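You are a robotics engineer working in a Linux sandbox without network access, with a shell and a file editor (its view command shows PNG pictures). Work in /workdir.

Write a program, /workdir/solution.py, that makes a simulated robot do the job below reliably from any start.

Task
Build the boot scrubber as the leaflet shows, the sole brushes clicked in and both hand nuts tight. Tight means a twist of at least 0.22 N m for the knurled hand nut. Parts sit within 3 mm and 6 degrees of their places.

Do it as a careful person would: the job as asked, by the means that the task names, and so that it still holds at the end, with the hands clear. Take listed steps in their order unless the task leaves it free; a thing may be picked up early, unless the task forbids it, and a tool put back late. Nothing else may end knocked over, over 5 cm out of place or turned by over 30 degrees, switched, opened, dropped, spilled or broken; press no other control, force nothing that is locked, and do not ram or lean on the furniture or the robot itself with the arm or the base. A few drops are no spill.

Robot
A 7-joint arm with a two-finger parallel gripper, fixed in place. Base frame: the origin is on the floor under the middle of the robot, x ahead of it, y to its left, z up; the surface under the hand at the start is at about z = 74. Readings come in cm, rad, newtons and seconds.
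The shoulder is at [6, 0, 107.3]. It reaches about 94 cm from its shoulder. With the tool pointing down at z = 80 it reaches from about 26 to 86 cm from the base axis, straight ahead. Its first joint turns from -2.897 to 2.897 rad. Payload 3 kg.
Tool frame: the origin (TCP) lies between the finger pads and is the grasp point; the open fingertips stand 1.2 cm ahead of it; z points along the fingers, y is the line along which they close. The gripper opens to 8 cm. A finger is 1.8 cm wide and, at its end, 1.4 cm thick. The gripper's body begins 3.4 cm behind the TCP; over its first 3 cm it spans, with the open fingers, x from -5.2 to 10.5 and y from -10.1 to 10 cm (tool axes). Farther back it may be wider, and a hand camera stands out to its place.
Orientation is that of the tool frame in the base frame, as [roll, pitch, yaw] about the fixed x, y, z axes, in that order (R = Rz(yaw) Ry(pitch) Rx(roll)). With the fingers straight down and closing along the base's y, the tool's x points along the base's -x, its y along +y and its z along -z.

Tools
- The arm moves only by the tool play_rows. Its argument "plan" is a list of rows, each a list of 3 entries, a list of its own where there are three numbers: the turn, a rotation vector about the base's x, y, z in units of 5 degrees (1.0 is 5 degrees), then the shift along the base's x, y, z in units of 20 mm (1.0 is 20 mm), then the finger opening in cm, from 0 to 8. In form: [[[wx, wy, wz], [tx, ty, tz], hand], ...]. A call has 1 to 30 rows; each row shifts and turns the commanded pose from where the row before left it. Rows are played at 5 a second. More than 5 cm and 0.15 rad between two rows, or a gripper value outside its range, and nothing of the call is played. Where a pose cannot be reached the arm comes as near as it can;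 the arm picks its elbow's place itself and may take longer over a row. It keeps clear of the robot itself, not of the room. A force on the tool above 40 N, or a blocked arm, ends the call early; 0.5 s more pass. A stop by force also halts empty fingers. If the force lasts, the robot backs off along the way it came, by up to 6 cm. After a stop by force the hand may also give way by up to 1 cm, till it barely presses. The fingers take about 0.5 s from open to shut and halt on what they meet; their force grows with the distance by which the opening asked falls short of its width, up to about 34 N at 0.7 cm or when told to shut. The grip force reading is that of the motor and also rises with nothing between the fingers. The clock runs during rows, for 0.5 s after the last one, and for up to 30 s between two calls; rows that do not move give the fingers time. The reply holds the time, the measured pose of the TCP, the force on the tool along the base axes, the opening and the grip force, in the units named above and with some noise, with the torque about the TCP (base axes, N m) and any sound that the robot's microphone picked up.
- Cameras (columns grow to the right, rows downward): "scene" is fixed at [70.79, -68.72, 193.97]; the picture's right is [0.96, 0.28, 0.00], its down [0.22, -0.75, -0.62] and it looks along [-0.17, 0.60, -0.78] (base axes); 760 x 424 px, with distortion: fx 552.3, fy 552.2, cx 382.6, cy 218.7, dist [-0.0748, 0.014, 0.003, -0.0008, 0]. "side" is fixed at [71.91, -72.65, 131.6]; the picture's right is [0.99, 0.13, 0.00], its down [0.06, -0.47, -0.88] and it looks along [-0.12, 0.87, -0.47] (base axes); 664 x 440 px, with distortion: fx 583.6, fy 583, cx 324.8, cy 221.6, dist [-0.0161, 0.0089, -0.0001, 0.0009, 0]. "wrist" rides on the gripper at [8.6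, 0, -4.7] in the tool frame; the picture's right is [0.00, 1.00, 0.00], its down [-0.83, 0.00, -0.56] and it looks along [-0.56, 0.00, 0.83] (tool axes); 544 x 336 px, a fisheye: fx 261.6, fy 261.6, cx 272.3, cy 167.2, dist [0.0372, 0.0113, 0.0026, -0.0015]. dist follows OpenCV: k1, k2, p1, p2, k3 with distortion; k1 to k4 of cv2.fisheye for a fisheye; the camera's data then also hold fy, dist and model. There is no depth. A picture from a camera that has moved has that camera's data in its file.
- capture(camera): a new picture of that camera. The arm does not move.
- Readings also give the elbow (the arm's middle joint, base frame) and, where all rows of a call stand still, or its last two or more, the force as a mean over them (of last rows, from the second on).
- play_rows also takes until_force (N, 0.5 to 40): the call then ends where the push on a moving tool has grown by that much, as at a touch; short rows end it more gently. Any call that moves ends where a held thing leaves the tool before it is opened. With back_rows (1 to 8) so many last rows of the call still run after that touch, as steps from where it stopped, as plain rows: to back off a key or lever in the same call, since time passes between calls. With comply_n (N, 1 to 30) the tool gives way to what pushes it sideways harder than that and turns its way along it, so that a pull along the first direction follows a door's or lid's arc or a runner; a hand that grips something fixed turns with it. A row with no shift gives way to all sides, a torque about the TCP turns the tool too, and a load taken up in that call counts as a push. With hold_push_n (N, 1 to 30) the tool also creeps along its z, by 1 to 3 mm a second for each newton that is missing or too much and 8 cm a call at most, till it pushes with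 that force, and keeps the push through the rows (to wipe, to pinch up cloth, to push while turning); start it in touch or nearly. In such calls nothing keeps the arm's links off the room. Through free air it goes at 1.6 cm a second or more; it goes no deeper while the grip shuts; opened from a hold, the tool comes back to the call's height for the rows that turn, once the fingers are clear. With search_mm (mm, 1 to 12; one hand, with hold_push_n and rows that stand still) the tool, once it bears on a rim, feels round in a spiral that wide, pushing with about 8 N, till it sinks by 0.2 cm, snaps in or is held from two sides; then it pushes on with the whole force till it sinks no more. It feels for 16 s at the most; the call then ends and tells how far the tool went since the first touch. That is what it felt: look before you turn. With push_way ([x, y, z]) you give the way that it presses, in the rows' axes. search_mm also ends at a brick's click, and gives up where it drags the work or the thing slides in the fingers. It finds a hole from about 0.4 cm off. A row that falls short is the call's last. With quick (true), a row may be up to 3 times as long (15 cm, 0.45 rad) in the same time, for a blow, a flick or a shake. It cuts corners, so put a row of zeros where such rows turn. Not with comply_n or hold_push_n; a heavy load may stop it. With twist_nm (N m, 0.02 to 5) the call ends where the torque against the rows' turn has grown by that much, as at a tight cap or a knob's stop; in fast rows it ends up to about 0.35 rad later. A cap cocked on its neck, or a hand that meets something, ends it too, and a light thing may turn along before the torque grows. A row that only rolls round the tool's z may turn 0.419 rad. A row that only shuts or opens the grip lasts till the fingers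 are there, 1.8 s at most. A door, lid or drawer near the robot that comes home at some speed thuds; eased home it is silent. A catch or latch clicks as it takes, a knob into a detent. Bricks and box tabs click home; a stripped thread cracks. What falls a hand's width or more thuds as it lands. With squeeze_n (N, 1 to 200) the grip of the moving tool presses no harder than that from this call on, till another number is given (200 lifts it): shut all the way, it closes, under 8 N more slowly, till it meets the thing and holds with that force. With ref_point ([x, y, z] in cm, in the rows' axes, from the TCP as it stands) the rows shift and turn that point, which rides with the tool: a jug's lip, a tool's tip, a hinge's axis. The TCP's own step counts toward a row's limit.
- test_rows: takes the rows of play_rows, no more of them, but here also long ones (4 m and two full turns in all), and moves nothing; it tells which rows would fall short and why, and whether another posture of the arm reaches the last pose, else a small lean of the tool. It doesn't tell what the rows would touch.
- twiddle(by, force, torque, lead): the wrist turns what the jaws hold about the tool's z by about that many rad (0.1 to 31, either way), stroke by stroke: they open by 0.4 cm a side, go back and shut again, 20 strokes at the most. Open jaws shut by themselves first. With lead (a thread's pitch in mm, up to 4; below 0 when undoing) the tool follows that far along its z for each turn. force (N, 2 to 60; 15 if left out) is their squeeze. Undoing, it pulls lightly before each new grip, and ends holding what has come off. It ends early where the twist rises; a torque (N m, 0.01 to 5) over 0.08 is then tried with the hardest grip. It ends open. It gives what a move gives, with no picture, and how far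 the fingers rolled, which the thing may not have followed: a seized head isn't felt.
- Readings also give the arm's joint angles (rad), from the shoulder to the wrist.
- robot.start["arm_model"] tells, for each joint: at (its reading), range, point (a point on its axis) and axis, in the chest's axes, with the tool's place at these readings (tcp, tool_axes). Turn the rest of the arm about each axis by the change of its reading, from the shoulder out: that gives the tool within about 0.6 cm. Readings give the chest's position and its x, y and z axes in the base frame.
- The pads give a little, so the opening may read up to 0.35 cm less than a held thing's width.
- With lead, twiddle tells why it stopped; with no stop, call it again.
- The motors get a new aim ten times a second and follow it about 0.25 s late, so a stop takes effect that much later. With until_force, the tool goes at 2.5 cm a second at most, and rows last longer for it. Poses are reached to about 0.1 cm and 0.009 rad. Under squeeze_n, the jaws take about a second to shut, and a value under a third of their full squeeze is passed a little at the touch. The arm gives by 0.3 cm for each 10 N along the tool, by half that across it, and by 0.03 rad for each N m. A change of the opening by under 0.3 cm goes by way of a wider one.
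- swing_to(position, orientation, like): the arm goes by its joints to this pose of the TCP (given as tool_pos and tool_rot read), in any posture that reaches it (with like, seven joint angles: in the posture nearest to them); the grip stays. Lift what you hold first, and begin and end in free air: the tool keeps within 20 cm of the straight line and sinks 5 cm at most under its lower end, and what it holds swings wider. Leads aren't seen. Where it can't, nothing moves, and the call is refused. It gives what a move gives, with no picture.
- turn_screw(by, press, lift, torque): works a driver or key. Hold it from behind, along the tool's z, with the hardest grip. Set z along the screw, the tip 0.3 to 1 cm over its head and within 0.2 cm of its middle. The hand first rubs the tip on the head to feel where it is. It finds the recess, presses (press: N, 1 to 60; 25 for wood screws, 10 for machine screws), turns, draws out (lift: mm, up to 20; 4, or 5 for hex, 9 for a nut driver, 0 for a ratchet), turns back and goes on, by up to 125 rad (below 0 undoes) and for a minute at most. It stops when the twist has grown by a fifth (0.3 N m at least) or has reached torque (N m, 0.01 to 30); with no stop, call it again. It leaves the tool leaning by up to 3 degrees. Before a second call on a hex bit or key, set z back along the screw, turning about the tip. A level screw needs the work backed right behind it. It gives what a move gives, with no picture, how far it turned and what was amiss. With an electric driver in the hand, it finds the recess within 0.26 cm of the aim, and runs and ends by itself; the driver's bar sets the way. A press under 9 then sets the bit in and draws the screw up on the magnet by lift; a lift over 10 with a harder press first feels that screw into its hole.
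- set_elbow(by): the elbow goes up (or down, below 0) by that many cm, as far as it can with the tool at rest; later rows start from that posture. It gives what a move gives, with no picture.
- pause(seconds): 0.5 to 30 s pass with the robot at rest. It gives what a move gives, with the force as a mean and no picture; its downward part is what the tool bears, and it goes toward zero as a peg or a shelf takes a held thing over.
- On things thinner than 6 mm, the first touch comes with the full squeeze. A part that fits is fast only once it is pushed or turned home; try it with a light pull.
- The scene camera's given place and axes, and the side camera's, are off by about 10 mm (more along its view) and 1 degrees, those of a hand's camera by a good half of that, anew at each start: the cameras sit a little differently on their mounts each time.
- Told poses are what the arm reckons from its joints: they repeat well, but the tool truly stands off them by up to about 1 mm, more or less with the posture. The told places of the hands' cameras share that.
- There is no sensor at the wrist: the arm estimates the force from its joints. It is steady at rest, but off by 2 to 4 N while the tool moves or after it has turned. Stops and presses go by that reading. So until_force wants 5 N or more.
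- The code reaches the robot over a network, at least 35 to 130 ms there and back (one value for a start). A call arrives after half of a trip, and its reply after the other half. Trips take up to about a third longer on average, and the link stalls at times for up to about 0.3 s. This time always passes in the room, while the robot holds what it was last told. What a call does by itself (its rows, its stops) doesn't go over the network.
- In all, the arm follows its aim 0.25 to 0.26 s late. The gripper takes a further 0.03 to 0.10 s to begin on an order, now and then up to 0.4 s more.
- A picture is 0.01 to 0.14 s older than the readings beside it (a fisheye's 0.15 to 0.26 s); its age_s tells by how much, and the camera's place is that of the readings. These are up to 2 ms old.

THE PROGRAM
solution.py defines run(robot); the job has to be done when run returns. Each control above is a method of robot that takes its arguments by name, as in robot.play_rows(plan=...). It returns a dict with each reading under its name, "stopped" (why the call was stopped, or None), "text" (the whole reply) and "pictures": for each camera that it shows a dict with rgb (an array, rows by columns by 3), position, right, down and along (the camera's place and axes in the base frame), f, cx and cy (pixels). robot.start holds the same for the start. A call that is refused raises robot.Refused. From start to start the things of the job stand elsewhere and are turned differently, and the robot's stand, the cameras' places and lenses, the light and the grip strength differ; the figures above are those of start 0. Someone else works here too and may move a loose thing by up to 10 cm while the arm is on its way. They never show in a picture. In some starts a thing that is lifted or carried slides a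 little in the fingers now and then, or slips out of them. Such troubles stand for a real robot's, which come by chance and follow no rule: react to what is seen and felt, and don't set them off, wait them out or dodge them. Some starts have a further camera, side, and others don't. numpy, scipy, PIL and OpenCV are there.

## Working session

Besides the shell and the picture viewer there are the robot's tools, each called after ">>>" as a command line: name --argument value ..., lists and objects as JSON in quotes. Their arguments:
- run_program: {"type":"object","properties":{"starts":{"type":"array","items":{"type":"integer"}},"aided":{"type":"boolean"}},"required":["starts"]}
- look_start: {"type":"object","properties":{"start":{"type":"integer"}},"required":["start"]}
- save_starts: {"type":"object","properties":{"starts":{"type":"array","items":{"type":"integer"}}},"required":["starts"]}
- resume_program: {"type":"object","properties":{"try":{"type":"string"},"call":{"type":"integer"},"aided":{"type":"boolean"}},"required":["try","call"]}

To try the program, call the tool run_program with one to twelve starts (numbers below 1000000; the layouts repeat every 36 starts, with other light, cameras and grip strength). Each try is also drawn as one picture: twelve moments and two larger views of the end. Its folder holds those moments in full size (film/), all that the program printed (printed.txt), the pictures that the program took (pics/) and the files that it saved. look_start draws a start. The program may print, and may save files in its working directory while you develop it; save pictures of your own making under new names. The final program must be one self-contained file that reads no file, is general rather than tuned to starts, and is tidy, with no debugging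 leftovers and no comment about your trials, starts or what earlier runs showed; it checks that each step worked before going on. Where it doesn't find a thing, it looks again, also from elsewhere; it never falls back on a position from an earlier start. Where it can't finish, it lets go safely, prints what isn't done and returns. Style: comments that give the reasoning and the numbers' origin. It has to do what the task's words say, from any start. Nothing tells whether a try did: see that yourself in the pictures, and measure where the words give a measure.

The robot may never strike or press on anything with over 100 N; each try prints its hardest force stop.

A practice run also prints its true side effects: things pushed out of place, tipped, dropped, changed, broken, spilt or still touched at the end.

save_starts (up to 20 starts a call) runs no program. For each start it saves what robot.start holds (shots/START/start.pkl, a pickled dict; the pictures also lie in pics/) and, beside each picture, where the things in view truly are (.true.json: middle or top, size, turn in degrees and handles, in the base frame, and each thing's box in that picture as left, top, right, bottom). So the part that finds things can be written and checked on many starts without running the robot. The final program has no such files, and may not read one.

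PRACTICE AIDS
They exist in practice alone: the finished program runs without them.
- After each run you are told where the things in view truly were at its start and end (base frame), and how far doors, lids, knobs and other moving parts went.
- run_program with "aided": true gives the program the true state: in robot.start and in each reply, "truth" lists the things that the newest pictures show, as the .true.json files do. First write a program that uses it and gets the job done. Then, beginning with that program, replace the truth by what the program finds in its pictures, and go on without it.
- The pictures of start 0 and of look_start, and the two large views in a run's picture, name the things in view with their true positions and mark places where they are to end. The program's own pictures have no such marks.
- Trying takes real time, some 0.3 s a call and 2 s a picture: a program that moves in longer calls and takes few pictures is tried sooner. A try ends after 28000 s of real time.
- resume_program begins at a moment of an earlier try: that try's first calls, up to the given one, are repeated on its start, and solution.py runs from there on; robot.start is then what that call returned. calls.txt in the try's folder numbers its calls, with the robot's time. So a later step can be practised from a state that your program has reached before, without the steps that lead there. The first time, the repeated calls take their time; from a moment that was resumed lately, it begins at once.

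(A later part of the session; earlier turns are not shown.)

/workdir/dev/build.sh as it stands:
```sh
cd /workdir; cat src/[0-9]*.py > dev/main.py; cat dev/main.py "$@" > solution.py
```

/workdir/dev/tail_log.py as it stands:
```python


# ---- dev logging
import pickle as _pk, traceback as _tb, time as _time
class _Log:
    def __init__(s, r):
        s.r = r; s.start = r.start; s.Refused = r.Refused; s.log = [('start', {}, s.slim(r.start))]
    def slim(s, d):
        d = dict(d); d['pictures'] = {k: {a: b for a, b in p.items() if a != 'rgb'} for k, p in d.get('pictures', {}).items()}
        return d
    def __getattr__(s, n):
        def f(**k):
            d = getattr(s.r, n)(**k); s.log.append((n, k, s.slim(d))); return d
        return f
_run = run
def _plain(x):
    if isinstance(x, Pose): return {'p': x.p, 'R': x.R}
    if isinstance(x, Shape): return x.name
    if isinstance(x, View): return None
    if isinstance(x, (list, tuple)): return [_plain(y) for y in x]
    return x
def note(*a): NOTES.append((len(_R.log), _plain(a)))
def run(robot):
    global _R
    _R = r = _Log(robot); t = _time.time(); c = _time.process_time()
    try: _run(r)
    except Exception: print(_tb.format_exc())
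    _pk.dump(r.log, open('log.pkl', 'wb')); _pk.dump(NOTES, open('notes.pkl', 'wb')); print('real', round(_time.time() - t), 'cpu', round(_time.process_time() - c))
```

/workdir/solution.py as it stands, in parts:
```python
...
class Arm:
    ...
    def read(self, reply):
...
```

```bash
cd /workdir; cat src/50_arm.py src/60_bench.py
```

```text
# ---------------------------------------------------------------------------------------------
# The arm
# ---------------------------------------------------------------------------------------------

EYE = np.array([8.6, 0.0, -4.7])    # the wrist camera in the tool frame, and the way it looks
SIGHT = unit(np.array([-0.56, 0.0, 0.83]))
ROLL_RANGE = (-209, 119)            # of the last joint


def posture(tool):
    """A guess at the arm's posture, elbow up: the forearm's frame, and the last joint's angle.

    By the arm's model the links are 32.7 and 39.3 long, and the forearm's axis is bent by 12
    degrees. The last joint sits 8.8 beyond the wrist and 20.7 behind the TCP.
    """
    joint = tool.p - 20.7 * tool.axis
    onward = unit(joint - SHOULDER)
    wrist = joint - 8.8 * unit(onward - (onward @ tool.axis) * tool.axis)
    distance, back = np.linalg.norm(SHOULDER - wrist), unit(SHOULDER - wrist)
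    side = unit(np.cross(back, Z))
    rise = np.degrees(np.arccos(np.clip((distance ** 2 + 39.3 ** 2 - 32.7 ** 2) / (2 * 39.3 * distance), -1, 1)))
    along, bent = turn(np.outer([rise, 0.8 * (rise + 12)], side)) @ back
    roll = (heading(-bent @ tool.R * [-1, 1, 1]) + 225) % 360 - 225
    return Pose(wrist, np.column_stack([along, side, np.cross(along, side)])), roll


def wrist_roll(tool):
    return posture(tool)[1]


def reach_margin(tool):
    """What is to spare of the elbow's range, which keeps the wrist 20.0 to 71.9 from the shoulder,
    or of the last joint's, in tens of degrees. This sorts out poses; test_rows has the last word.
    """
    forearm, roll = posture(tool)
    distance = np.linalg.norm(forearm.p - SHOULDER)
    return min(distance - 20.0, 71.9 - distance, (roll - ROLL_RANGE[0]) / 10, (ROLL_RANGE[1] - roll) / 10)


def lean_and_yaw(tool):
    """The tool's turn as a lean about x and y and a yaw, counted the way the last joint is wound."""
    lean = swing(-Z, tool.axis)
    roughly = heading(tool.p - SHOULDER) - wrist_roll(tool)
    return lean + Z * (roughly + (heading(-(turn(-lean) @ tool.R)[:, 0]) - roughly + 180) % 360 - 180)


def path(poses, step=4.0, angle=8.0):
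    """Small steps through the poses, the first left out, never turning past the last joint's stop."""
    steps = []
    for a, b in zip(poses, poses[1:]):
        start, end = lean_and_yaw(a), lean_and_yaw(b)
        # A row may turn 8.6 degrees; the more the tool leans, the more lean and yaw add up.
        turning = np.linalg.norm(end - start) * (1 + max(np.hypot(*start[:2]), np.hypot(*end[:2])) / 200)
        count = max(np.linalg.norm(b.p - a.p) / step, turning / angle)
        for t in np.linspace(0, 1, int(np.ceil(count - 1e-6)) + 1)[1:]:
            turns = start + t * (end - start)
            steps.append(Pose(a.p + t * (b.p - a.p), turn(turns * [1, 1, 0]) @ turn(turns * Z) @ DOWN))
    return steps


def looking_at(target, distance, yaw, pitch):
    """The tool pose with the target in the middle of the picture. Pitch 34 looks straight down."""
    R = turn(Z * yaw) @ turn(Y * pitch) @ DOWN
    return Pose(target - R @ (EYE + distance * SIGHT), R)


class Arm:
    """The robot's controls, in terms of poses, and its latest readings.

    Rows count from the commanded pose, which isn't told and differs from the measured one while
    something pushes on the hand. So it is reckoned along here, as `aim`.
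    """

    def __init__(self, robot):
        self.robot, self.camera = robot, Camera()
        self.clicks = 0  # brushes heard to snap in, less those heard to pop out
        self.read(robot.pause(seconds=0.5))
        self.aim, self.hand = self.tool, min(self.opening, 8.0)  # the pose and opening asked for

    def read(self, reply):
        self.tool = Pose(reply['tool_pos'], Rotation.from_euler('xyz', reply['tool_rot']).as_matrix())
        self.joints = np.degrees(reply['joint angles'])
        self.opening, self.rolled = reply['opening'], self.joints[6]
        self.force, self.torque = np.array(reply['contact_force']), np.array(reply['wrist_torque'])
        heard = str(reply.get('heard'))
        self.clicks += heard.count('snap') - heard.count('pop')
        return reply['stopped']

    def rows(self, poses):
        return [[(turn_vector(b.R @ a.R.T) / 5).tolist(), ((b.p - a.p) / 2).tolist(), self.hand]
                for a, b in zip([self.aim] + poses, poses)]

    def play(self, poses, rest=0, **options):
        """Goes through the poses, a row each, and rests so many rows. Returns why it was stopped."""
        poses = poses + ([self.aim] + poses)[-1:] * rest
        for start in range(0, len(poses), 30):
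            part = poses[start:start + 30]
            stopped = self.read(self.robot.play_rows(plan=self.rows(part), **options))
            self.aim = self.tool if stopped else part[-1]
            if stopped and 'left the tool' in stopped and self.hand == 0:
                raise Dropped('it slipped out of the fingers')
            if stopped:
                return stopped
        return None

    def move(self, poses, step=4.0, rest=1):
        """Goes through free air; any stop is a surprise."""
        stopped = self.play(path([self.aim] + poses, step), rest)
        # Unloaded, the hand is at its aim but for the joints' friction, so this stops any drift.
        self.aim = Pose((self.aim.p + self.tool.p) / 2, self.tool.R)
        if stopped or self.tool.gap(poses[-1])[0] > 1.5:
            self.aim = self.tool
            raise Failed(f'the arm stopped on its way ({stopped})')

    def contorted(self):
        """Whether upper arm or forearm has twisted over, after which the joints soon meet their stops."""
        return abs(self.joints[2]) > 85 or abs(self.joints[4]) > 120

    def untwist(self, goal):
        """Swings to an upright pose, in the posture with the elbow up and neither link twisted."""
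        like = np.radians([heading(goal.p - SHOULDER), -10, 0, 110, 0, 50, wrist_roll(goal)])
        self.read(self.robot.set_elbow(by=30))
        self.read(self.robot.swing_to(position=goal.p.tolist(), like=like.tolist(),
                                      orientation=Rotation.from_matrix(goal.R).as_euler('xyz').tolist()))
        self.aim = self.tool

    def settle(self, goal):
        """Takes out the millimetre by which the joints' friction may leave the hand off its goal."""
        if self.tool.gap(goal)[0] > 0.08:
            self.play([self.aim.shifted(0.7 * (goal.p - self.tool.p))], 1)

    def feel(self, shift, force, step=0.5):
        """Shifts the hand slowly till the push has grown by the force. Returns why it stopped."""
        start, way = self.aim, unit(shift)
        stopped = self.play(path([start, start.shifted(shift)], step), until_force=force)
        if stopped and "row's line" in stopped:
            self.aim = start.shifted(way * (way @ (self.tool.p - start.p)))
        return stopped

    def search(self, width):
        """Bears lightly on a rim and feels round for the hole, by up to so many cm."""
        self.play([], rest=4, hold_push_n=6, search_mm=10 * width, push_way=[0, 0, -1])
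        self.aim = self.tool

    def roll(self, place, by, lead=0.0):
        """Sets the hand upright at the place and rolls it clockwise, sinking by `lead` for each turn.

        Returns why it was stopped.
        """
        upright = turn(swing(self.aim.axis, -Z)) @ self.aim.R
        poses = [Pose(place - lead * angle / 360 * Z, turn(-angle * Z) @ upright)
                 for angle in np.linspace(0, by, int(abs(by) / 23) + 2)]  # a row may roll 24 degrees
        return self.play(path([self.aim, poses[0]]) + poses[1:])

    def twist(self, readings):
        """The torque about the vertical, as a mean of so many readings."""
        values = [self.torque[2]]
        while len(values) < readings:
            self.read(self.robot.pause(seconds=0.5))
            values.append(self.torque[2])
        return np.mean(values)

    def fingers(self, opening, squeeze=200):
        self.hand = float(min(opening, 8.0))
        self.play([], rest=2, squeeze_n=squeeze)

    def can_follow(self, poses):
        coarse = max(len(path([self.aim] + poses)) / (30 - len(poses)), 1)  # a call has 30 rows at most
        rows = self.rows(path([self.aim] + poses, 4.0 * coarse, 8.0 * coarse))
        try:
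            return not rows or 'fall short' not in self.robot.test_rows(plan=rows)['text']
        except self.robot.Refused:  # too long a way to be tested
            return False

    def look(self):
        picture = self.robot.capture(camera='wrist')['pictures']['wrist']
        return View(picture, self.camera, self.tool, self.opening)


# ---------------------------------------------------------------------------------------------
# What is known of the bench, and where the hand has room
# ---------------------------------------------------------------------------------------------

Part = namedtuple('Part', 'merit shape pose views')  # a loose part and the pictures that show it
Held = namedtuple('Held', 'shape pose width')        # a part in the fingers, in the tool's frame

HAND_BOXES = [
    ((-2.4, -10.1, -6.0), (2.4, 10.1, -3.4)),   # the palm, which widens toward the flange
    ((-3.1, -10.3, -10.3), (3.1, 10.3, -6.0)),
    ((-5.2, -1.6, -10.3), (7.0, 1.6, -5.0)),    # the camera's stalk, and the box opposite
    ((7.0, -1.6, -10.3), (12.0, 1.6, -3.4)),    # the camera
    ((-4.5, -9.8, -14.5), (4.5, 9.8, -10.3)),   # the last link with its handle and plug
    ((-5.5, -5.5, -28.0), (5.5, 5.5, -14.5)),
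]
FOREARM_BOX = ((-6, -12, -6), (39, 12, 6))


def box_distance(points, boxes):
    """The distance of the nearest point from the boxes; below zero where one is inside."""
    boxes = np.array(boxes)
    out = np.maximum(boxes[:, 0] - points[:, None], points[:, None] - boxes[:, 1])
    return (np.linalg.norm(np.maximum(out, 0), axis=2) + np.minimum(out.max(2), 0)).min(initial=99)


class Bench:
    def __init__(self, plate):
        self.plate, self.board = plate, plate.shifted(-BOARD.height * Z)
        self.leaflet = None
        self.loose = []   # Parts
        self.fitted = []  # entries of STEPS
        self.first_views, self.first_parts = [], []  # from before anything was touched

    def ground(self, points, margin=0.0):
        """The height of the bench, board or plate under the points."""
        return (self.board.p[2] + BOARD.height * BOARD.covers(self.board, points, margin)
                + PLATE_TOP * PLATE.covers(self.plate, points, margin))

    def resting(self, shape, pose):
        skin = pose(shape.skin)
        return pose.shifted(Z * (self.ground(skin) - skin[:, 2]).max())

    def obstacles(self, without=None):
        """Points on everything that stands up from the ground."""
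        own = [box_skin((x - 0.55, y - 0.55, 0), (x + 0.55, y + 0.55, POST_TOP), 1.1) for x, y in POSTS]
        own += [box_skin((x - 1.2, SLOT_Y - 1.2, 0), (x + 1.2, SLOT_Y + 1.2, SLOT_TOP), 1.2) for x in (-6, 6)]
        own += [seat(shape.skin) for shape, seat in self.fitted]
        points = [self.plate(np.concatenate(own))]
        points += [part.pose(part.shape.skin) for part in self.loose if part is not without]
        points += [part.pose(box_skin((x - 0.8, -1.1, 0), (x + 0.8, 1.1, 1.3), 0.8))  # the bar's two forks
                   for part in self.first_parts if part.shape is BAR for x in (-5.1, 5.1)]
        if self.leaflet:
            card = self.leaflet(box_skin(LEAFLET.low - [0.5, 0.5, -0.2], LEAFLET.high + [0.5, 0.5, 0], 1.5))
            rims = card[abs(self.leaflet.inv(card)[:, 0]) > LEAFLET.high[0]]
            points += [card] + [rims - share * (rims[:, 2:] - BENCH_Z) * Z for share in span(0.1, 1, 0.1)]
        return np.concatenate(points)

    def height_of(self, tool, boxes):
        """How far the lowest corner of these boxes of the hand is above the ground."""
        corners = tool(np.concatenate([grid(*zip(*box)) for box in boxes]))
        return (corners[:, 2] - self.ground(corners, 0.3)).min()

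    def off_the_ground(self, tool, opening):
        """The pose, raised if need be till the fingertips clear the ground by the arm's accuracy."""
        return tool.shifted(max(0.15 - self.height_of(tool, finger_boxes(opening)), 0) * Z)

    def room(self, tool, opening, obstacles, held=None):
        """The narrowest gap between the arm, with what it holds, and the things around."""
        near = tool.inv(obstacles[np.linalg.norm(obstacles - tool((0, 0, -10)), axis=1) < 22])
        fingers = finger_boxes(opening)
        # Heights are known better than places, so the fingertips' gap to the ground counts fourfold.
        gaps = [box_distance(near, fingers + HAND_BOXES), 4 * self.height_of(tool, fingers[::3]),
                self.height_of(tool, HAND_BOXES), box_distance(posture(tool)[0].inv(obstacles), [FOREARM_BOX])]
        if held:
            gaps.append(box_distance(held.pose.inv(near), [(held.shape.low, held.shape.high)]))
        return min(gaps)

    def stock(self, shape):
        return [part for part in self.loose if part.shape is shape]

    def missing(self, shape):
        return sum(other is shape for other, _ in STEPS[len(self.fitted):]) - len(self.stock(shape))

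    def taken(self, shape, pose):
        """Whether a part in this pose would be in or on something known. The brushes can bear one."""
        middle = pose(shape.middle)
        x, y, z = self.plate.inv(middle)
        if np.hypot(abs(x) - 6, y - SLOT_Y) < 2 and z < SLOT_TOP:
            return True
        plumb, skin = middle - np.outer(range(6), Z), pose(shape.skin)
        things = [(part.shape, part.pose, plumb) for part in self.loose]
        things += [(other, self.plate @ seat, middle if other is BRUSH else plumb) for other, seat in self.fitted]
        return any(other.holds(place, points).any() or other.holds(place, skin, -0.3).mean() > 0.2
                   for other, place, points in things)

    def always_there(self, views, shape, pose):
        """Whether what looks like the part was there already when all such parts were elsewhere."""
        middle = pose(shape.middle)
        all_found = sum(part.shape is shape for part in self.first_parts) == sum(s is shape for s, _ in STEPS)
        if not all_found or any(part.shape.holds(part.pose, middle, 1.5) for part in self.first_parts):
            return False
        before = contrast(nearest_views(self.first_views, middle), shape, pose, grid(*[(-0.3, 0, 0.3)] * 3))
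        return before.max() > 0.6 * contrast(views, shape, pose)[0]

    def fit_standing(self, views, shape, upright):
        """Fits a part that stands level or leans over the board's edge, as (merit, pose)."""
        shifts = grid(*[shape.probe * span(-2, 2, 0.7)] * 2, [0])
        starts = best_guesses(views, shape, [upright], shifts)
        merit, pose = best_fit(views, shape, starts, (1, 1, 0.02, 0.3, 0.3, 10))
        around = self.ground(upright.p + (shape.high[0] + 0.5) * SPOKES)
        if shape.tilts and around.max() > self.ground(upright.p, -0.5):
            hinge = unit(np.cross(around @ SPOKES, Z))
            poses = [self.resting(shape, about(upright(1.5 * shape.middle), hinge * tilt) @ upright)
                     for tilt in shape.tilts]
            starts = best_guesses(views, shape, poses, shifts, count=2)
            leaning = best_fit(views, shape, starts, (1, 1, 0.12, 1.5, 1.5, 10))
            if leaning[0] > merit + 0.03:
                return leaning
        return merit, pose

    def fit_fallen(self, views, shape, spot):
        """Fits a part that lies level in some attitude, or leans in any way, as (merit, pose)."""
        pose = spot
        for angle, step in ((24, 0.6), (12, 0.4), (6, 0.25)):
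            turns = angle * grid((-1, 0, 1), (-1, 0, 1), (-1, 0, 1)) * shape.size / shape.size.max()
            poses = [pose @ about(shape.middle, vector) for vector in turns if np.count_nonzero(vector) < 3]
            shifts = step * grid(span(-1, 1, 1), span(-1, 1, 1), span(-2, 2, 1))
            pose = best_guesses(views, shape, poses, shifts, min(step, shape.probe))[0]
        merit, pose = best_fit(views, shape, [pose, spot], (1, 1, 1, 15, 15, 15), (6, 4, 3, 2))
        skin = pose(shape.skin)
        sunk = max((self.ground(skin, -0.4) - skin[:, 2]).max() - 0.4, 0)
        # The freer fit has to be clearly better, and may not be in the ground.
        merit, pose = max((merit - 0.08 - sunk / 2, pose), fit_level(views, shape, [spot]), key=first)
        return merit * (len(views) > 1 and not self.always_there(views, shape, pose)), pose

    def search(self, views, shape, spots, fit):
        """Fits the shape at the likeliest spots that are free. Returns a Part for each."""
        found = []
        for _, spot in sorted(spots, key=first, reverse=True):
            middle = spot(shape.middle)
            near = nearest_views(views, middle)
            tried = any(shape.holds(part.pose, middle) for part in found)
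            if near and not (tried or self.taken(shape, spot) or self.always_there(near, shape, spot)):
                merit, pose = fit(near, shape, spot)
                found.append(Part(merit, shape, pose, near))
            if len(found) > self.missing(shape) + 2:
                break
        return found

    def accept(self, parts, least):
        for part in sorted(parts, key=first, reverse=True):
            if part.merit > least and self.missing(part.shape) and not self.taken(part.shape, part.pose):
                self.loose.append(part)

    def take_stock(self, views, low, high, doubt):
        """Finds the loose parts anew within a rectangle of the plate's frame.

        Each is sought where it was, then upright anywhere, then toppled, till a fit is sure.
        Failing that, the best fit is taken if its merit falls short by less than `doubt`.
        """
        xs, ys = np.arange(low[0], high[0], CELL), np.arange(low[1], high[1], CELL)
        ground = self.plate(grid(xs, ys, [0])).reshape(len(xs), len(ys), 3)
        ground[..., 2] = self.ground(ground)
        # The plainest go first, so that a hub isn't taken for a sleeve, nor bristles for a nut.
        found = {shape: [] for shape in [*RINGS, BRUSH, BAR, NUT, SLEEVE]}
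        for part in list(self.loose):
            shape, place = part.shape, self.plate.inv(part.pose.p)[:2]
            near = nearest_views(views, part.pose(shape.middle))
            if len(near) > 1 and (place > np.add(low, 3)).all() and (place < np.add(high, -3)).all():
                self.loose.remove(part)
                merit, pose = fit_level(near, shape, [part.pose])
                if not part.views and merit < shape.sure:  # just put down, it may have settled otherwise
                    merit, pose = self.fit_fallen(near, shape, part.pose)
                note('again', shape, merit, pose.gap(part.pose))
                unmoved = pose.gap(part.pose)[0] < 0.3 and LEAST_MERIT < merit < part.merit
                found[shape].append(part if unmoved else Part(merit, shape, pose, near))
                self.accept(found[shape], shape.sure)
        for shape in filter(self.missing, found):
            spots = likely_spots(views, shape, UPRIGHT, ground, self.plate.R)
            found[shape] += self.search(views, shape, spots, self.fit_standing)
            self.accept(found[shape], shape.sure)
            if self.missing(shape):
                for attitude in [UPRIGHT] + shape.falls:
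                    # It may lie on the ground, which is likeliest, lean on something, or be on the brushes.
                    spots = [(score - lift / 40, spot) for lift in (0, 1.8, BRUSH.height)
                             for score, spot in likely_spots(views, shape, attitude, ground + lift * Z, self.plate.R)]
                    found[shape] += self.search(views, shape, spots, self.fit_fallen)
                self.accept(found[shape], shape.sure - doubt)
            note('stock', shape, found[shape])
```

```bash
cd /workdir; sh dev/build.sh dev/tail_tumble.py dev/tail_log.py; python -c "import ast;ast.parse(open('solution.py').read())"; df -h /workdir | tail -1; du -sh runs
```

```text
/dev/vda        252G  2.8G   79G   4% /
1.2G	runs
```

>>> run_program --starts '[12,61,1,47,10,11,33,59]' --aided true

```text
start 12: the program ran to its end; ended at 1435 s after 825 calls; force stops 1, the hardest at 40 N; side effects: none; picture: runs/020_start12/film.png
truly, at the start (base frame, cm): spacer sleeve middle [65.4, -4.1, 75.0], turned -86.0 degrees; bristle ring middle [45.1, 26.7, 75.8], turned 31.0 degrees; bristle ring middle [56.1, 12.4, 75.8], turned 54.0 degrees; bristle ring middle [29.4, 26.5, 75.6], turned 105.0 degrees; spacer sleeve middle [79.2, -37.4, 75.0], turned -26.0 degrees; bristle ring middle [41.9, 12.2, 75.8], turned -168.0 degrees; bristle ring middle [56.6, 22.0, 75.8], turned -40.0 degrees; bristle ring middle [28.5, 6.9, 75.6], turned 36.0 degrees; mud bar middle [33.0, -38.0, 76.8], turned -90.0 degrees; sole brush middle [58.4, -49.2, 76.5], turned 104.0 degrees; sole brush middle [47.5, -47.5, 76.5], turned -12.0 degrees; sole brush middle [30.1, -47.5, 76.5], turned -176.0 degrees; sole brush middle [38.9, -43.0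, 76.5], turned -90.0 degrees; knurled hand nut middle [57.5, -36.1, 75.6], turned -101.0 degrees; knurled hand nut middle [30.9, -26.8, 75.6], turned 107.0 degrees; boot scrubber plate middle [45.5, -11.0, 80.3], turned -90.0 degrees
truly, at the end (base frame, cm): spacer sleeve middle [48.0, -1.9, 76.4], turned 69.0 degrees; bristle ring middle [48.0, -19.5, 78.6], turned -50.0 degrees; bristle ring middle [48.0, -2.0, 81.0], turned 15.0 degrees; bristle ring middle [47.9, -2.0, 83.3], turned 59.0 degrees; spacer sleeve middle [48.0, -19.5, 76.4], turned -20.0 degrees; bristle ring middle [47.9, -1.9, 78.6], turned 153.0 degrees; bristle ring middle [48.1, -19.5, 81.0], turned 151.0 degrees; bristle ring middle [48.0, -19.5, 83.3], turned -5.0 degrees; mud bar middle [34.0, -10.7, 77.6], turned -90.0 degrees; sole brush middle [50.9, -10.7, 77.3], turned 90.0 degrees; sole brush middle [56.6, -10.7, 77.3], turned -90.0 degrees; sole brush middle [45.2, -10.7, 77.3], turned -90.0 degrees; sole brush middle [39.5, -10.8, 77.3], turned -90.0 degrees; knurled hand nut middle [48.0, -1.9, 85.6], turned 173.0 degrees; knurled hand nut middle [48.0, -19.5, 85.6], turned 95.0 degrees; boot scrubber plate middle [45.5, -10.7, 80.3], turned -90.0 degrees
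Trouble with a sole brush: TUMBLED.
Trouble with a sole brush: it has turned in the fingers.
Trouble with a spacer sleeve: TUMBLED.
Trouble with a spacer sleeve: it could not be gripped as its place needs.
Trouble with a blue ring: TUMBLED.
Trouble with a blue ring: it could not be gripped as its place needs.
Trouble with a blue ring: it is not where it was seen.
Trouble with a hand nut: TUMBLED.
Trouble with a mud bar: TUMBLED.
Trouble with a mud bar: it could not be gripped as its place needs.
Trouble with a mud bar: it could not be gripped as its place needs.
Trouble with a mud bar: it could not be gripped as its place needs.
Trouble with a mud bar: it could not be gripped as its place needs.
Trouble with a mud bar: the arm stopped on its way (None).
Trouble with a mud bar: the arm stopped on its way (None).
Trouble with a mud bar: the arm stopped on its way (None).
Trouble with a mud bar: it is not where it was seen.
Trouble with a mud bar: it did not stand level, and cannot be measured in the fingers.
The boot scrubber is built.
real 1637 cpu 177

start 61: the program ran to its end; ended at 909 s after 555 calls; force stops 0; side effects: none; picture: runs/020_start61/film.png
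truly, at the start (base frame, cm): spacer sleeve middle [80.8, 8.9, 75.6], turned 125.0 degrees; bristle ring middle [52.1, 59.3, 75.2], turned -130.0 degrees; bristle ring middle [21.4, 35.5, 75.8], turned -134.0 degrees; bristle ring middle [22.2, 57.2, 75.2], turned 58.0 degrees; spacer sleeve middle [93.6, 6.9, 75.0], turned 148.0 degrees; bristle ring middle [37.0, 44.9, 75.8], turned 148.0 degrees; bristle ring middle [39.4, 61.2, 75.7], turned 50.0 degrees; bristle ring middle [16.1, 49.5, 75.2], turned -44.0 degrees; mud bar middle [64.3, -3.5, 76.8], turned -45.0 degrees; sole brush middle [88.7, 13.6, 76.3], turned -25.0 degrees; sole brush middle [54.4, 2.3, 76.5], turned -128.0 degrees; sole brush middle [84.8, 2.9, 76.5], turned -134.0 degrees; sole brush middle [73.0, 2.0, 76.5], turned 96.0 degrees; knurled hand nut middle [69.7, 36.9, 75.0], turned -39.0 degrees; knurled hand nut middle [65.8, 7.8, 75.6], turned -144.0 degrees; boot scrubber plate middle [54.1, 24.4, 80.3], turned -45.0 degrees
truly, at the end (base frame, cm): spacer sleeve middle [49.7, 32.5, 76.4], turned 74.0 degrees; bristle ring middle [62.1, 20.0, 78.6], turned -178.0 degrees; bristle ring middle [49.7, 32.4, 81.0], turned 126.0 degrees; bristle ring middle [62.1, 20.0, 83.3], turned -14.0 degrees; spacer sleeve middle [62.2, 20.0, 76.4], turned 98.0 degrees; bristle ring middle [49.7, 32.4, 78.6], turned 94.0 degrees; bristle ring middle [62.1, 20.0, 81.0], turned -134.0 degrees; bristle ring middle [49.7, 32.4, 83.3], turned -111.0 degrees; mud bar middle [45.9, 16.3, 77.6], turned -45.0 degrees; sole brush middle [49.9, 20.2, 77.3], turned -45.0 degrees; sole brush middle [62.0, 32.3, 77.3], turned 135.0 degrees; sole brush middle [53.9, 24.2, 77.3], turned -45.0 degrees; sole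 brush middle [57.9, 28.3, 77.3], turned 135.0 degrees; knurled hand nut middle [62.1, 20.0, 85.6], turned -92.0 degrees; knurled hand nut middle [49.7, 32.4, 85.6], turned -123.0 degrees; boot scrubber plate middle [54.1, 24.4, 80.3], turned -45.0 degrees
Trouble with a sole brush: TUMBLED.
Trouble with a spacer sleeve: TUMBLED.
Trouble with a blue ring: TUMBLED.
Trouble with a blue ring: it could not be gripped as its place needs.
Trouble with a hand nut: TUMBLED.
Trouble with a mud bar: it slipped out of the fingers.
The boot scrubber is built.
real 1098 cpu 70

start 1: the program ran to its end; ended at 1503 s after 912 calls; force stops 0; side effects: none; picture: runs/020_start1/film.png
truly, at the start (base frame, cm): spacer sleeve middle [32.8, 39.5, 75.6], turned -159.0 degrees; bristle ring middle [13.6, 60.4, 75.2], turned 129.0 degrees; bristle ring middle [42.2, 51.6, 75.7], turned -128.0 degrees; bristle ring middle [41.4, 67.6, 75.2], turned -153.0 degrees; spacer sleeve middle [52.8, 14.3, 75.6], turned 89.0 degrees; bristle ring middle [21.5, 40.9, 75.8], turned -112.0 degrees; bristle ring middle [7.8, 44.8, 75.8], turned -21.0 degrees; bristle ring middle [14.7, 34.4, 75.7], turned -29.0 degrees; mud bar middle [53.7, 0.0, 76.8], turned -45.0 degrees; sole brush middle [70.7, 26.7, 75.9], turned -47.0 degrees; sole brush middle [67.2, 16.8, 76.5], turned 143.0 degrees; sole brush middle [65.8, 5.0, 76.5], turned -45.0 degrees; sole brush middle [61.4, 0.6, 76.5], turned -45.0 degrees; knurled hand nut middle [78.7, 12.5, 75.6], turned 131.0 degrees; knurled hand nut middle [45.4, 1.6, 75.0], turned -14.0 degrees; boot scrubber plate middle [43.5, 27.9, 80.3], turned -45.0 degrees
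truly, at the end (base frame, cm): spacer sleeve middle [38.9, 35.8, 76.4], turned 179.0 degrees; bristle ring middle [51.5, 23.5, 78.6], turned 53.0 degrees; bristle ring middle [51.5, 23.5, 81.0], turned -155.0 degrees; bristle ring middle [39.0, 35.8, 83.3], turned -167.0 degrees; spacer sleeve middle [51.4, 23.4, 76.4], turned -163.0 degrees; bristle ring middle [39.0, 35.8, 78.6], turned -147.0 degrees; bristle ring middle [39.0, 35.8, 81.0], turned -160.0 degrees; bristle ring middle [51.4, 23.5, 83.3], turned -146.0 degrees; mud bar middle [67.4, 10.9, 74.9], turned 101.0 degrees; sole brush middle [43.2, 27.7, 77.3], turned -45.0 degrees; sole brush middle [39.2, 23.7, 77.3], turned 135.0 degrees; sole brush middle [51.3, 35.8, 77.3], turned -45.0 degrees; sole brush middle [47.3, 31.7, 77.3], turned -45.0 degrees; knurled hand nut middle [39.0, 35.9, 85.6], turned -33.0 degrees; knurled hand nut middle [51.5, 23.5, 85.6], turned -52.0 degrees; leaflet middle [72.4, 49.1, 87.3], turned -55.0 degrees
Trouble with a sole brush: TUMBLED.
Trouble with a sole brush: it could not be gripped as its place needs.
Trouble with a sole brush: it is not where it was seen.
Trouble with a sole brush: it could not be gripped as its place needs.
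Trouble with a sole brush: it could not be gripped as its place needs.
Trouble with a spacer sleeve: TUMBLED.
Trouble with a spacer sleeve: it could not be gripped as its place needs.
Trouble with a spacer sleeve: it has turned in the fingers.
Trouble with a blue ring: it slipped out of the fingers.
Trouble with a blue ring: TUMBLED.
Trouble with a hand nut: TUMBLED.
Trouble with a hand nut: it did not find its way in.
Trouble with a hand nut: it is not where it was seen.
Trouble with a mud bar: TUMBLED.
Trouble with a mud bar: the fingers cannot get at it.
Trouble with a mud bar: it had to be pushed clear.
Trouble with a mud bar: the fingers cannot get at it.
Trouble with a mud bar: it had to be pushed clear.
Trouble with a mud bar: it could not be gripped as its place needs.
Trouble with a mud bar: the fingers cannot get at it.
Stopped: the fingers cannot get at a mud bar. Not fitted: mud bar.
real 1647 cpu 206

start 47: the program ran to its end; ended at 1316 s after 789 calls; force stops 0; side effects: none; picture: runs/020_start47/film.png
truly, at the start (base frame, cm): spacer sleeve middle [38.1, -42.0, 75.6], turned 178.0 degrees; bristle ring middle [27.8, 10.8, 75.5], turned 16.0 degrees; bristle ring middle [55.2, 8.8, 75.8], turned -102.0 degrees; bristle ring middle [44.6, 10.1, 75.8], turned -159.0 degrees; spacer sleeve middle [58.3, -41.7, 75.6], turned 179.0 degrees; bristle ring middle [31.6, 32.1, 75.2], turned 2.0 degrees; bristle ring middle [57.2, 22.2, 75.8], turned 57.0 degrees; bristle ring middle [27.9, 19.8, 75.5], turned 94.0 degrees; mud bar middle [33.0, -38.0, 76.8], turned -90.0 degrees; sole brush middle [60.8, -52.4, 75.9], turned 0.0 degrees; sole brush middle [47.3, -37.5, 76.5], turned 169.0 degrees; sole brush middle [67.6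, -33.8, 75.9], turned 72.0 degrees; sole brush middle [48.0, -46.3, 76.5], turned 170.0 degrees; knurled hand nut middle [63.1, -8.6, 75.0], turned 17.0 degrees; knurled hand nut middle [49.7, -28.3, 75.6], turned -58.0 degrees
truly, at the end (base frame, cm): spacer sleeve middle [48.0, -2.2, 76.4], turned -135.0 degrees; bristle ring middle [48.0, -19.8, 78.6], turned -74.0 degrees; bristle ring middle [48.0, -19.8, 81.0], turned -34.0 degrees; bristle ring middle [48.0, -2.2, 83.3], turned 163.0 degrees; spacer sleeve middle [48.0, -19.8, 76.4], turned -160.0 degrees; bristle ring middle [48.0, -2.2, 78.6], turned -21.0 degrees; bristle ring middle [48.0, -2.2, 81.0], turned 6.0 degrees; bristle ring middle [48.0, -19.8, 83.3], turned 78.0 degrees; mud bar middle [34.0, -11.0, 77.6], turned -90.0 degrees; sole brush middle [39.5, -11.0, 77.3], turned 90.0 degrees; sole brush middle [56.6, -11.0, 77.3], turned -90.0 degrees; sole brush middle [50.9, -11.0, 77.3], turned 90.0 degrees; sole brush middle [45.2, -11.0, 77.3], turned -90.0 degrees; knurled hand nut middle [48.0, -2.2, 85.6], turned 0.0 degrees; knurled hand nut middle [48.0, -19.8, 85.6], turned -76.0 degrees; boot scrubber plate middle [45.5, -11.0, 80.3], turned -90.0 degrees
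no tumble sole brush
Trouble with a spacer sleeve: TUMBLED.
Trouble with a spacer sleeve: it could not be gripped as its place needs.
Trouble with a blue ring: TUMBLED.
Trouble with a blue ring: it could not be gripped as its place needs.
no tumble hand nut
Trouble with a mud bar: TUMBLED.
Trouble with a mud bar: it could not be gripped as its place needs.
Trouble with a mud bar: it is not where it was seen.
Trouble with a mud bar: it could not be gripped as its place needs.
Trouble with a mud bar: it could not be gripped as its place needs.
Trouble with a mud bar: it could not be gripped as its place needs.
Trouble with a mud bar: it is not where it was seen.
Trouble with a mud bar: it did not stand level, and cannot be measured in the fingers.
Trouble with a mud bar: it did not find its way in.
The boot scrubber is built.
real 1493 cpu 132

start 10: the program ran to its end; ended at 1306 s after 767 calls; force stops 0; side effects: none; picture: runs/020_start10/film.png
truly, at the start (base frame, cm): spacer sleeve middle [63.2, 35.6, 75.0], turned 26.0 degrees; bristle ring middle [28.6, 40.7, 75.8], turned 138.0 degrees; bristle ring middle [19.5, 27.7, 75.5], turned 140.0 degrees; bristle ring middle [40.1, 45.3, 75.8], turned 148.0 degrees; spacer sleeve middle [94.0, 6.8, 75.0], turned -11.0 degrees; bristle ring middle [39.0, 34.4, 75.8], turned -64.0 degrees; bristle ring middle [50.3, 55.9, 75.2], turned 141.0 degrees; bristle ring middle [30.4, 53.0, 75.8], turned 169.0 degrees; mud bar middle [60.8, -7.1, 76.8], turned -45.0 degrees; sole brush middle [82.3, -0.1, 76.5], turned -63.0 degrees; sole brush middle [89.1, 16.7, 75.9], turned -116.0 degrees; sole brush middle [76.0, -7.0, 76.5], turned 138.0 degrees; sole brush middle [73.2, 11.2, 76.5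], turned 23.0 degrees; knurled hand nut middle [72.4, -15.5, 75.0], turned -3.0 degrees; knurled hand nut middle [57.1, 3.8, 75.6], turned 110.0 degrees; boot scrubber plate middle [50.6, 20.9, 80.3], turned -45.0 degrees
truly, at the end (base frame, cm): spacer sleeve middle [58.5, 16.4, 76.4], turned 17.0 degrees; bristle ring middle [46.1, 28.8, 78.6], turned 102.0 degrees; bristle ring middle [58.6, 16.4, 81.0], turned 82.0 degrees; bristle ring middle [46.2, 28.8, 83.3], turned 108.0 degrees; spacer sleeve middle [46.2, 28.8, 76.4], turned 88.0 degrees; bristle ring middle [58.5, 16.4, 78.6], turned -109.0 degrees; bristle ring middle [46.1, 28.8, 81.0], turned 2.0 degrees; bristle ring middle [58.6, 16.4, 83.3], turned 87.0 degrees; mud bar middle [42.4, 12.7, 77.6], turned -45.0 degrees; sole brush middle [54.4, 24.7, 77.3], turned -45.0 degrees; sole brush middle [46.3, 16.6, 77.3], turned -45.0 degrees; sole brush middle [50.4, 20.7, 77.3], turned 135.0 degrees; sole brush middle [58.4, 28.7, 77.3], turned -45.0 degrees; knurled hand nut middle [58.6, 16.4, 85.6], turned 36.0 degrees; knurled hand nut middle [46.1, 28.9, 85.6], turned 96.0 degrees; boot scrubber plate middle [50.6, 20.9, 80.3], turned -45.0 degrees
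Trouble with a sole brush: TUMBLED.
Trouble with a sole brush: the hand would have no room at its place.
Trouble with a spacer sleeve: TUMBLED.
Trouble with a spacer sleeve: it is not where it was seen.
Trouble with a spacer sleeve: it could not be gripped as its place needs.
Trouble with a blue ring: TUMBLED.
Trouble with a hand nut: TUMBLED.
Trouble with a hand nut: it could not be gripped as its place needs.
Trouble with a mud bar: it slipped out of the fingers.
Trouble with a mud bar: it could not be gripped as its place needs.
Trouble with a mud bar: it slipped out of the fingers.
Trouble with a mud bar: it could not be gripped as its place needs.
Trouble with a mud bar: it did not stand level, and cannot be measured in the fingers.
The boot scrubber is built.
real 1381 cpu 145

start 11: the program ran to its end; ended at 478 s after 318 calls; force stops 1, the hardest at 40 N; side effects: none; picture: runs/020_start11/film.png
truly, at the start (base frame, cm): spacer sleeve middle [38.1, -42.0, 75.6], turned 178.0 degrees; bristle ring middle [27.8, 10.8, 75.5], turned 16.0 degrees; bristle ring middle [55.2, 8.8, 75.8], turned -102.0 degrees; bristle ring middle [44.6, 10.1, 75.8], turned -159.0 degrees; spacer sleeve middle [58.3, -41.7, 75.6], turned 179.0 degrees; bristle ring middle [31.6, 32.1, 75.2], turned 2.0 degrees; bristle ring middle [57.2, 22.2, 75.8], turned 57.0 degrees; bristle ring middle [27.9, 19.8, 75.5], turned 94.0 degrees; mud bar middle [33.0, -38.0, 76.8], turned -90.0 degrees; sole brush middle [60.8, -52.5, 75.9], turned 0.0 degrees; sole brush middle [47.3, -37.5, 76.5], turned 169.0 degrees; sole brush middle [67.5, -33.8, 75.9], turned 72.0 degrees; sole brush middle [48.0, -46.3, 76.5], turned 170.0 degrees; knurled hand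 nut middle [63.1, -8.6, 75.0], turned 17.0 degrees; knurled hand nut middle [49.7, -28.3, 75.6], turned -59.0 degrees; boot scrubber plate middle [45.5, -11.0, 80.3], turned -90.0 degrees
truly, at the end (base frame, cm): spacer sleeve middle [48.0, -2.2, 76.4], turned -153.0 degrees; bristle ring middle [14.4, 13.0, 5.8], turned -4.0 degrees; bristle ring middle [55.2, 8.8, 75.8], turned -102.0 degrees; bristle ring middle [44.6, 10.1, 75.8], turned -159.0 degrees; spacer sleeve middle [48.0, -19.8, 76.4], turned -81.0 degrees; bristle ring middle [48.0, -2.2, 78.6], turned -20.0 degrees; bristle ring middle [57.2, 22.2, 75.8], turned 57.0 degrees; bristle ring middle [27.9, 19.8, 75.5], turned 94.0 degrees; mud bar middle [33.0, -38.0, 76.8], turned -90.0 degrees; sole brush middle [39.5, -11.0, 77.3], turned 90.0 degrees; sole brush middle [45.2, -11.0, 77.3], turned -90.0 degrees; sole brush middle [50.9, -11.0, 77.3], turned 90.0 degrees; sole brush middle [56.6, -11.0, 77.3], turned -90.0 degrees; knurled hand nut middle [63.1, -8.6, 75.0], turned 17.0 degrees; knurled hand nut middle [49.7, -28.3, 75.6], turned -59.0 degrees; leaflet middle [77.7, -4.6, 87.3], turned -92.0 degrees
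Trouble with a sole brush: TUMBLED.
Trouble with a sole brush: it slipped out of the fingers.
Trouble with a spacer sleeve: TUMBLED.
Trouble with a spacer sleeve: it could not be gripped as its place needs.
Trouble with a red ring: it slipped out of the fingers.
Stopped: a red ring is nowhere to be seen. Not fitted: red ring, blue ring, blue ring, yellow ring, yellow ring, hand nut, hand nut, mud bar.
real 448 cpu 46

start 33: the program ran to its end; ended at 1590 s after 935 calls; force stops 1, the hardest at 48 N; side effects: none; picture: runs/020_start33/film.png
truly, at the start (base frame, cm): spacer sleeve middle [61.2, 1.3, 75.0], turned -82.0 degrees; bristle ring middle [46.3, 70.2, 75.2], turned 127.0 degrees; bristle ring middle [26.7, 60.3, 75.7], turned -6.0 degrees; bristle ring middle [19.9, 45.2, 75.8], turned 179.0 degrees; spacer sleeve middle [92.6, 11.4, 75.0], turned -30.0 degrees; bristle ring middle [35.2, 51.5, 75.8], turned 69.0 degrees; bristle ring middle [40.4, 45.3, 75.8], turned -136.0 degrees; bristle ring middle [29.6, 37.5, 75.8], turned 154.0 degrees; mud bar middle [64.3, 3.5, 76.8], turned -45.0 degrees; sole brush middle [74.2, 37.9, 75.9], turned 136.0 degrees; sole brush middle [86.8, 19.9, 76.5], turned -47.0 degrees; sole brush middle [78.5, 1.1, 76.5], turned 137.0 degrees; sole brush middle [69.8, 21.8, 76.5], turned -103.0 degrees; knurled hand nut middle [37.4, 22.4, 75.0], turned 57.0 degrees; knurled hand nut middle [68.4, 8.8, 75.6], turned 86.0 degrees; boot scrubber plate middle [54.1, 31.5, 80.3], turned -45.0 degrees
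truly, at the end (base frame, cm): spacer sleeve middle [49.6, 39.5, 76.4], turned -41.0 degrees; bristle ring middle [62.1, 27.1, 78.6], turned 88.0 degrees; bristle ring middle [49.7, 39.5, 81.0], turned -61.0 degrees; bristle ring middle [49.6, 39.5, 83.3], turned 132.0 degrees; spacer sleeve middle [62.1, 27.1, 76.4], turned -67.0 degrees; bristle ring middle [49.7, 39.5, 78.6], turned 38.0 degrees; bristle ring middle [62.1, 27.1, 81.0], turned 147.0 degrees; bristle ring middle [62.1, 27.1, 83.3], turned 101.0 degrees; mud bar middle [46.0, 23.5, 77.6], turned -45.0 degrees; sole brush middle [53.9, 31.3, 77.3], turned 135.0 degrees; sole brush middle [49.9, 27.3, 77.3], turned -45.0 degrees; sole brush middle [62.0, 39.4, 77.3], turned 135.0 degrees; sole brush middle [57.9, 35.4, 77.3], turned -45.0 degrees; knurled hand nut middle [62.1, 27.1, 85.6], turned 8.0 degrees; knurled hand nut middle [49.7, 39.5, 85.6], turned 76.0 degrees; boot scrubber plate middle [54.1, 31.5, 80.3], turned -45.0 degrees
Trouble with a sole brush: TUMBLED.
Trouble with a sole brush: it slipped out of the fingers.
Trouble with a sole brush: it has turned in the fingers.
Trouble with a sole brush: it could not be gripped as its place needs.
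Trouble with a sole brush: it could not be gripped as its place needs.
Trouble with a sole brush: it slipped out of the fingers.
Trouble with a sole brush: it could not be gripped as its place needs.
Trouble with a sole brush: it could not be gripped as its place needs.
Trouble with a sole brush: it slipped out of the fingers.
Trouble with a sole brush: it could not be gripped as its place needs.
Trouble with a sole brush: the hand would have no room at its place.
The arm stays as it is: it found no way there; nothing moved
Trouble with a spacer sleeve: it slipped out of the fingers.
Trouble with a blue ring: TUMBLED.
Trouble with a blue ring: it could not be gripped as its place needs.
Trouble with a hand nut: TUMBLED.
Trouble with a hand nut: it could not be gripped as its place needs.
Trouble with a hand nut: it could not be gripped as its place needs.
Trouble with a mud bar: it slipped out of the fingers.
Trouble with a mud bar: TUMBLED.
Trouble with a mud bar: it could not be gripped as its place needs.
Trouble with a mud bar: the arm stopped on its way (stopped in row 11: the force on the tool passed its limit at 48 N (the readings are from after the stop); the commanded pose is now the measured one).
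Trouble with a mud bar: it could not be gripped as its place needs.
Trouble with a mud bar: it did not stand level, and cannot be measured in the fingers.
Trouble with a mud bar: it slipped out of the fingers.
The boot scrubber is built.
real 1787 cpu 248

start 59: the program ran to its end; ended at 1491 s after 872 calls; force stops 1, the hardest at 40 N; side effects: none; picture: runs/020_start59/film.png
truly, at the start (base frame, cm): spacer sleeve middle [72.3, 32.1, 75.6], turned -46.0 degrees; bristle ring middle [32.0, 49.6, 75.8], turned 97.0 degrees; bristle ring middle [39.7, 57.3, 75.8], turned -155.0 degrees; bristle ring middle [15.3, 51.5, 75.8], turned 180.0 degrees; spacer sleeve middle [77.4, 33.7, 75.0], turned 112.0 degrees; bristle ring middle [37.7, 70.6, 75.6], turned -176.0 degrees; bristle ring middle [21.8, 69.1, 75.2], turned -12.0 degrees; bristle ring middle [23.3, 37.7, 75.5], turned -162.0 degrees; mud bar middle [60.8, 7.1, 76.8], turned -45.0 degrees; sole brush middle [81.9, 15.8, 76.5], turned 102.0 degrees; sole brush middle [88.3, 26.7, 75.9], turned -66.0 degrees; sole brush middle [45.2, 15.1, 75.9], turned -44.0 degrees; sole brush middle [77.4, 8.3, 76.5], turned -65.0 degrees; knurled hand nut middle [68.6, 21.8, 75.6], turned -131.0 degrees; knurled hand nut middle [55.2, 16.1, 75.6], turned -13.0 degrees; boot scrubber plate middle [50.6, 35.0, 80.3], turned -45.0 degrees
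truly, at the end (base frame, cm): spacer sleeve middle [46.1, 43.0, 76.4], turned -25.0 degrees; bristle ring middle [46.1, 43.0, 78.6], turned 61.0 degrees; bristle ring middle [58.6, 30.5, 81.0], turned 160.0 degrees; bristle ring middle [46.1, 43.0, 83.3], turned 122.0 degrees; spacer sleeve middle [58.6, 30.5, 76.4], turned 111.0 degrees; bristle ring middle [58.5, 30.5, 78.6], turned 147.0 degrees; bristle ring middle [46.1, 43.0, 81.0], turned -69.0 degrees; bristle ring middle [58.6, 30.5, 83.3], turned 123.0 degrees; mud bar middle [28.1, 48.3, 74.9], turned 164.0 degrees; sole brush middle [58.4, 42.8, 77.3], turned 135.0 degrees; sole brush middle [50.4, 34.8, 77.3], turned -45.0 degrees; sole brush middle [46.3, 30.8, 77.3], turned 135.0 degrees; sole brush middle [54.4, 38.8, 77.3], turned -45.0 degrees; knurled hand nut middle [58.6, 30.5, 85.6], turned -160.0 degrees; knurled hand nut middle [46.1, 43.0, 85.6], turned -44.0 degrees; leaflet middle [75.0, 59.4, 87.3], turned -55.0 degrees
Trouble with a sole brush: TUMBLED.
Trouble with a sole brush: it could not be gripped as its place needs.
Trouble with a sole brush: it could not be gripped as its place needs.
Trouble with a sole brush: it could not be gripped as its place needs.
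Trouble with a sole brush: it could not be gripped as its place needs.
Trouble with a sole brush: it could not be gripped as its place needs.
The arm stays as it is: it found no way there; nothing moved
Trouble with a spacer sleeve: it slipped out of the fingers.
Trouble with a blue ring: it slipped out of the fingers.
Trouble with a hand nut: TUMBLED.
Trouble with a hand nut: it could not be gripped as its place needs.
Trouble with a hand nut: it could not be gripped as its place needs.
Trouble with a hand nut: it could not be gripped as its place needs.
Trouble with a mud bar: TUMBLED.
Trouble with a mud bar: the fingers cannot get at it.
Trouble with a mud bar: it had to be pushed clear.
Trouble with a mud bar: it had to be pushed clear.
Trouble with a mud bar: the fingers cannot get at it.
Stopped: the fingers cannot get at a mud bar. Not fitted: mud bar.
real 1651 cpu 258
```

```bash
cd /workdir/dev; export OMP_NUM_THREADS=1; python notes.py 020_start11 trouble,grip | tail -12; cat calls.py
```

```text
109 grip brush 0.1 tilt 5 lean 5 [ 60.7 -52.4 76.4]
113 trouble sole brush it slipped out of the fingers
126 grip brush 0.5 tilt 0 lean 0 [ 62.4 -52.2 76.1]
143 grip sleeve 0.0 tilt 0 lean 0 [ 58.2 -41.7 76.2]
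151 trouble spacer sleeve TUMBLED
164 grip sleeve 0.1 tilt 0 lean 0 [ 38. -42. 76.2]
180 grip sleeve 12.4 tilt 90 lean 30 [ 48.1 -43.7 77. ]
184 trouble spacer sleeve it could not be gripped as its place needs
203 grip sleeve 0.0 tilt 2 lean 2 [ 48.3 -43.7 76.1]
218 grip d ring 0.1 tilt 0 lean 0 [31.4 32. 75.9]
238 grip d ring 1.8 tilt 7 lean 15 [27.6 10.7 76.2]
242 trouble red ring it slipped out of the fingers
from notes import *
def show(run,lo,hi,name=None,text=False):
    L=log(run)
    for i in range(lo,min(hi+1,len(L))):
        n,k,d=L[i]
        if n=='test_rows': continue
        opts={a:b for a,b in k.items() if a!='plan'}
        s=f"{i} {n[:4]} {len(k.get('plan',[]))} {' '.join(f'{a[:5]}={b}' for a,b in opts.items())}"
        if 'plan' in k:
            s+=f" h{k['plan'][-1][2]:.1f}"
        if 'tool_pos' in d and n!='capture':
            s+=f" >{np.round(d['tool_pos'],1)} o{d['opening']} F{np.round(d['contact_force']).astype(int)} {d.get('heard') or ''} {(d['stopped'] or '')[15:50]}"
        if name and d.get('truth'):
            T=[t for t in d['truth'] if name in t['name'] and np.linalg.norm(np.array(t['centre'])[:2]-np.array(d.get('tool_pos',[0,0]))[:2])<6]
            s+=' '.join(f" | {t['centre']} y{t.get('yaw')} t{t.get('tilt')}" for t in T)
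        print(re.sub(r' +',' ',s))
        if text: print(d['text'])
if __name__=='__main__': show(sys.argv[1],int(sys.argv[2]),int(sys.argv[3]),*sys.argv[4:])
```

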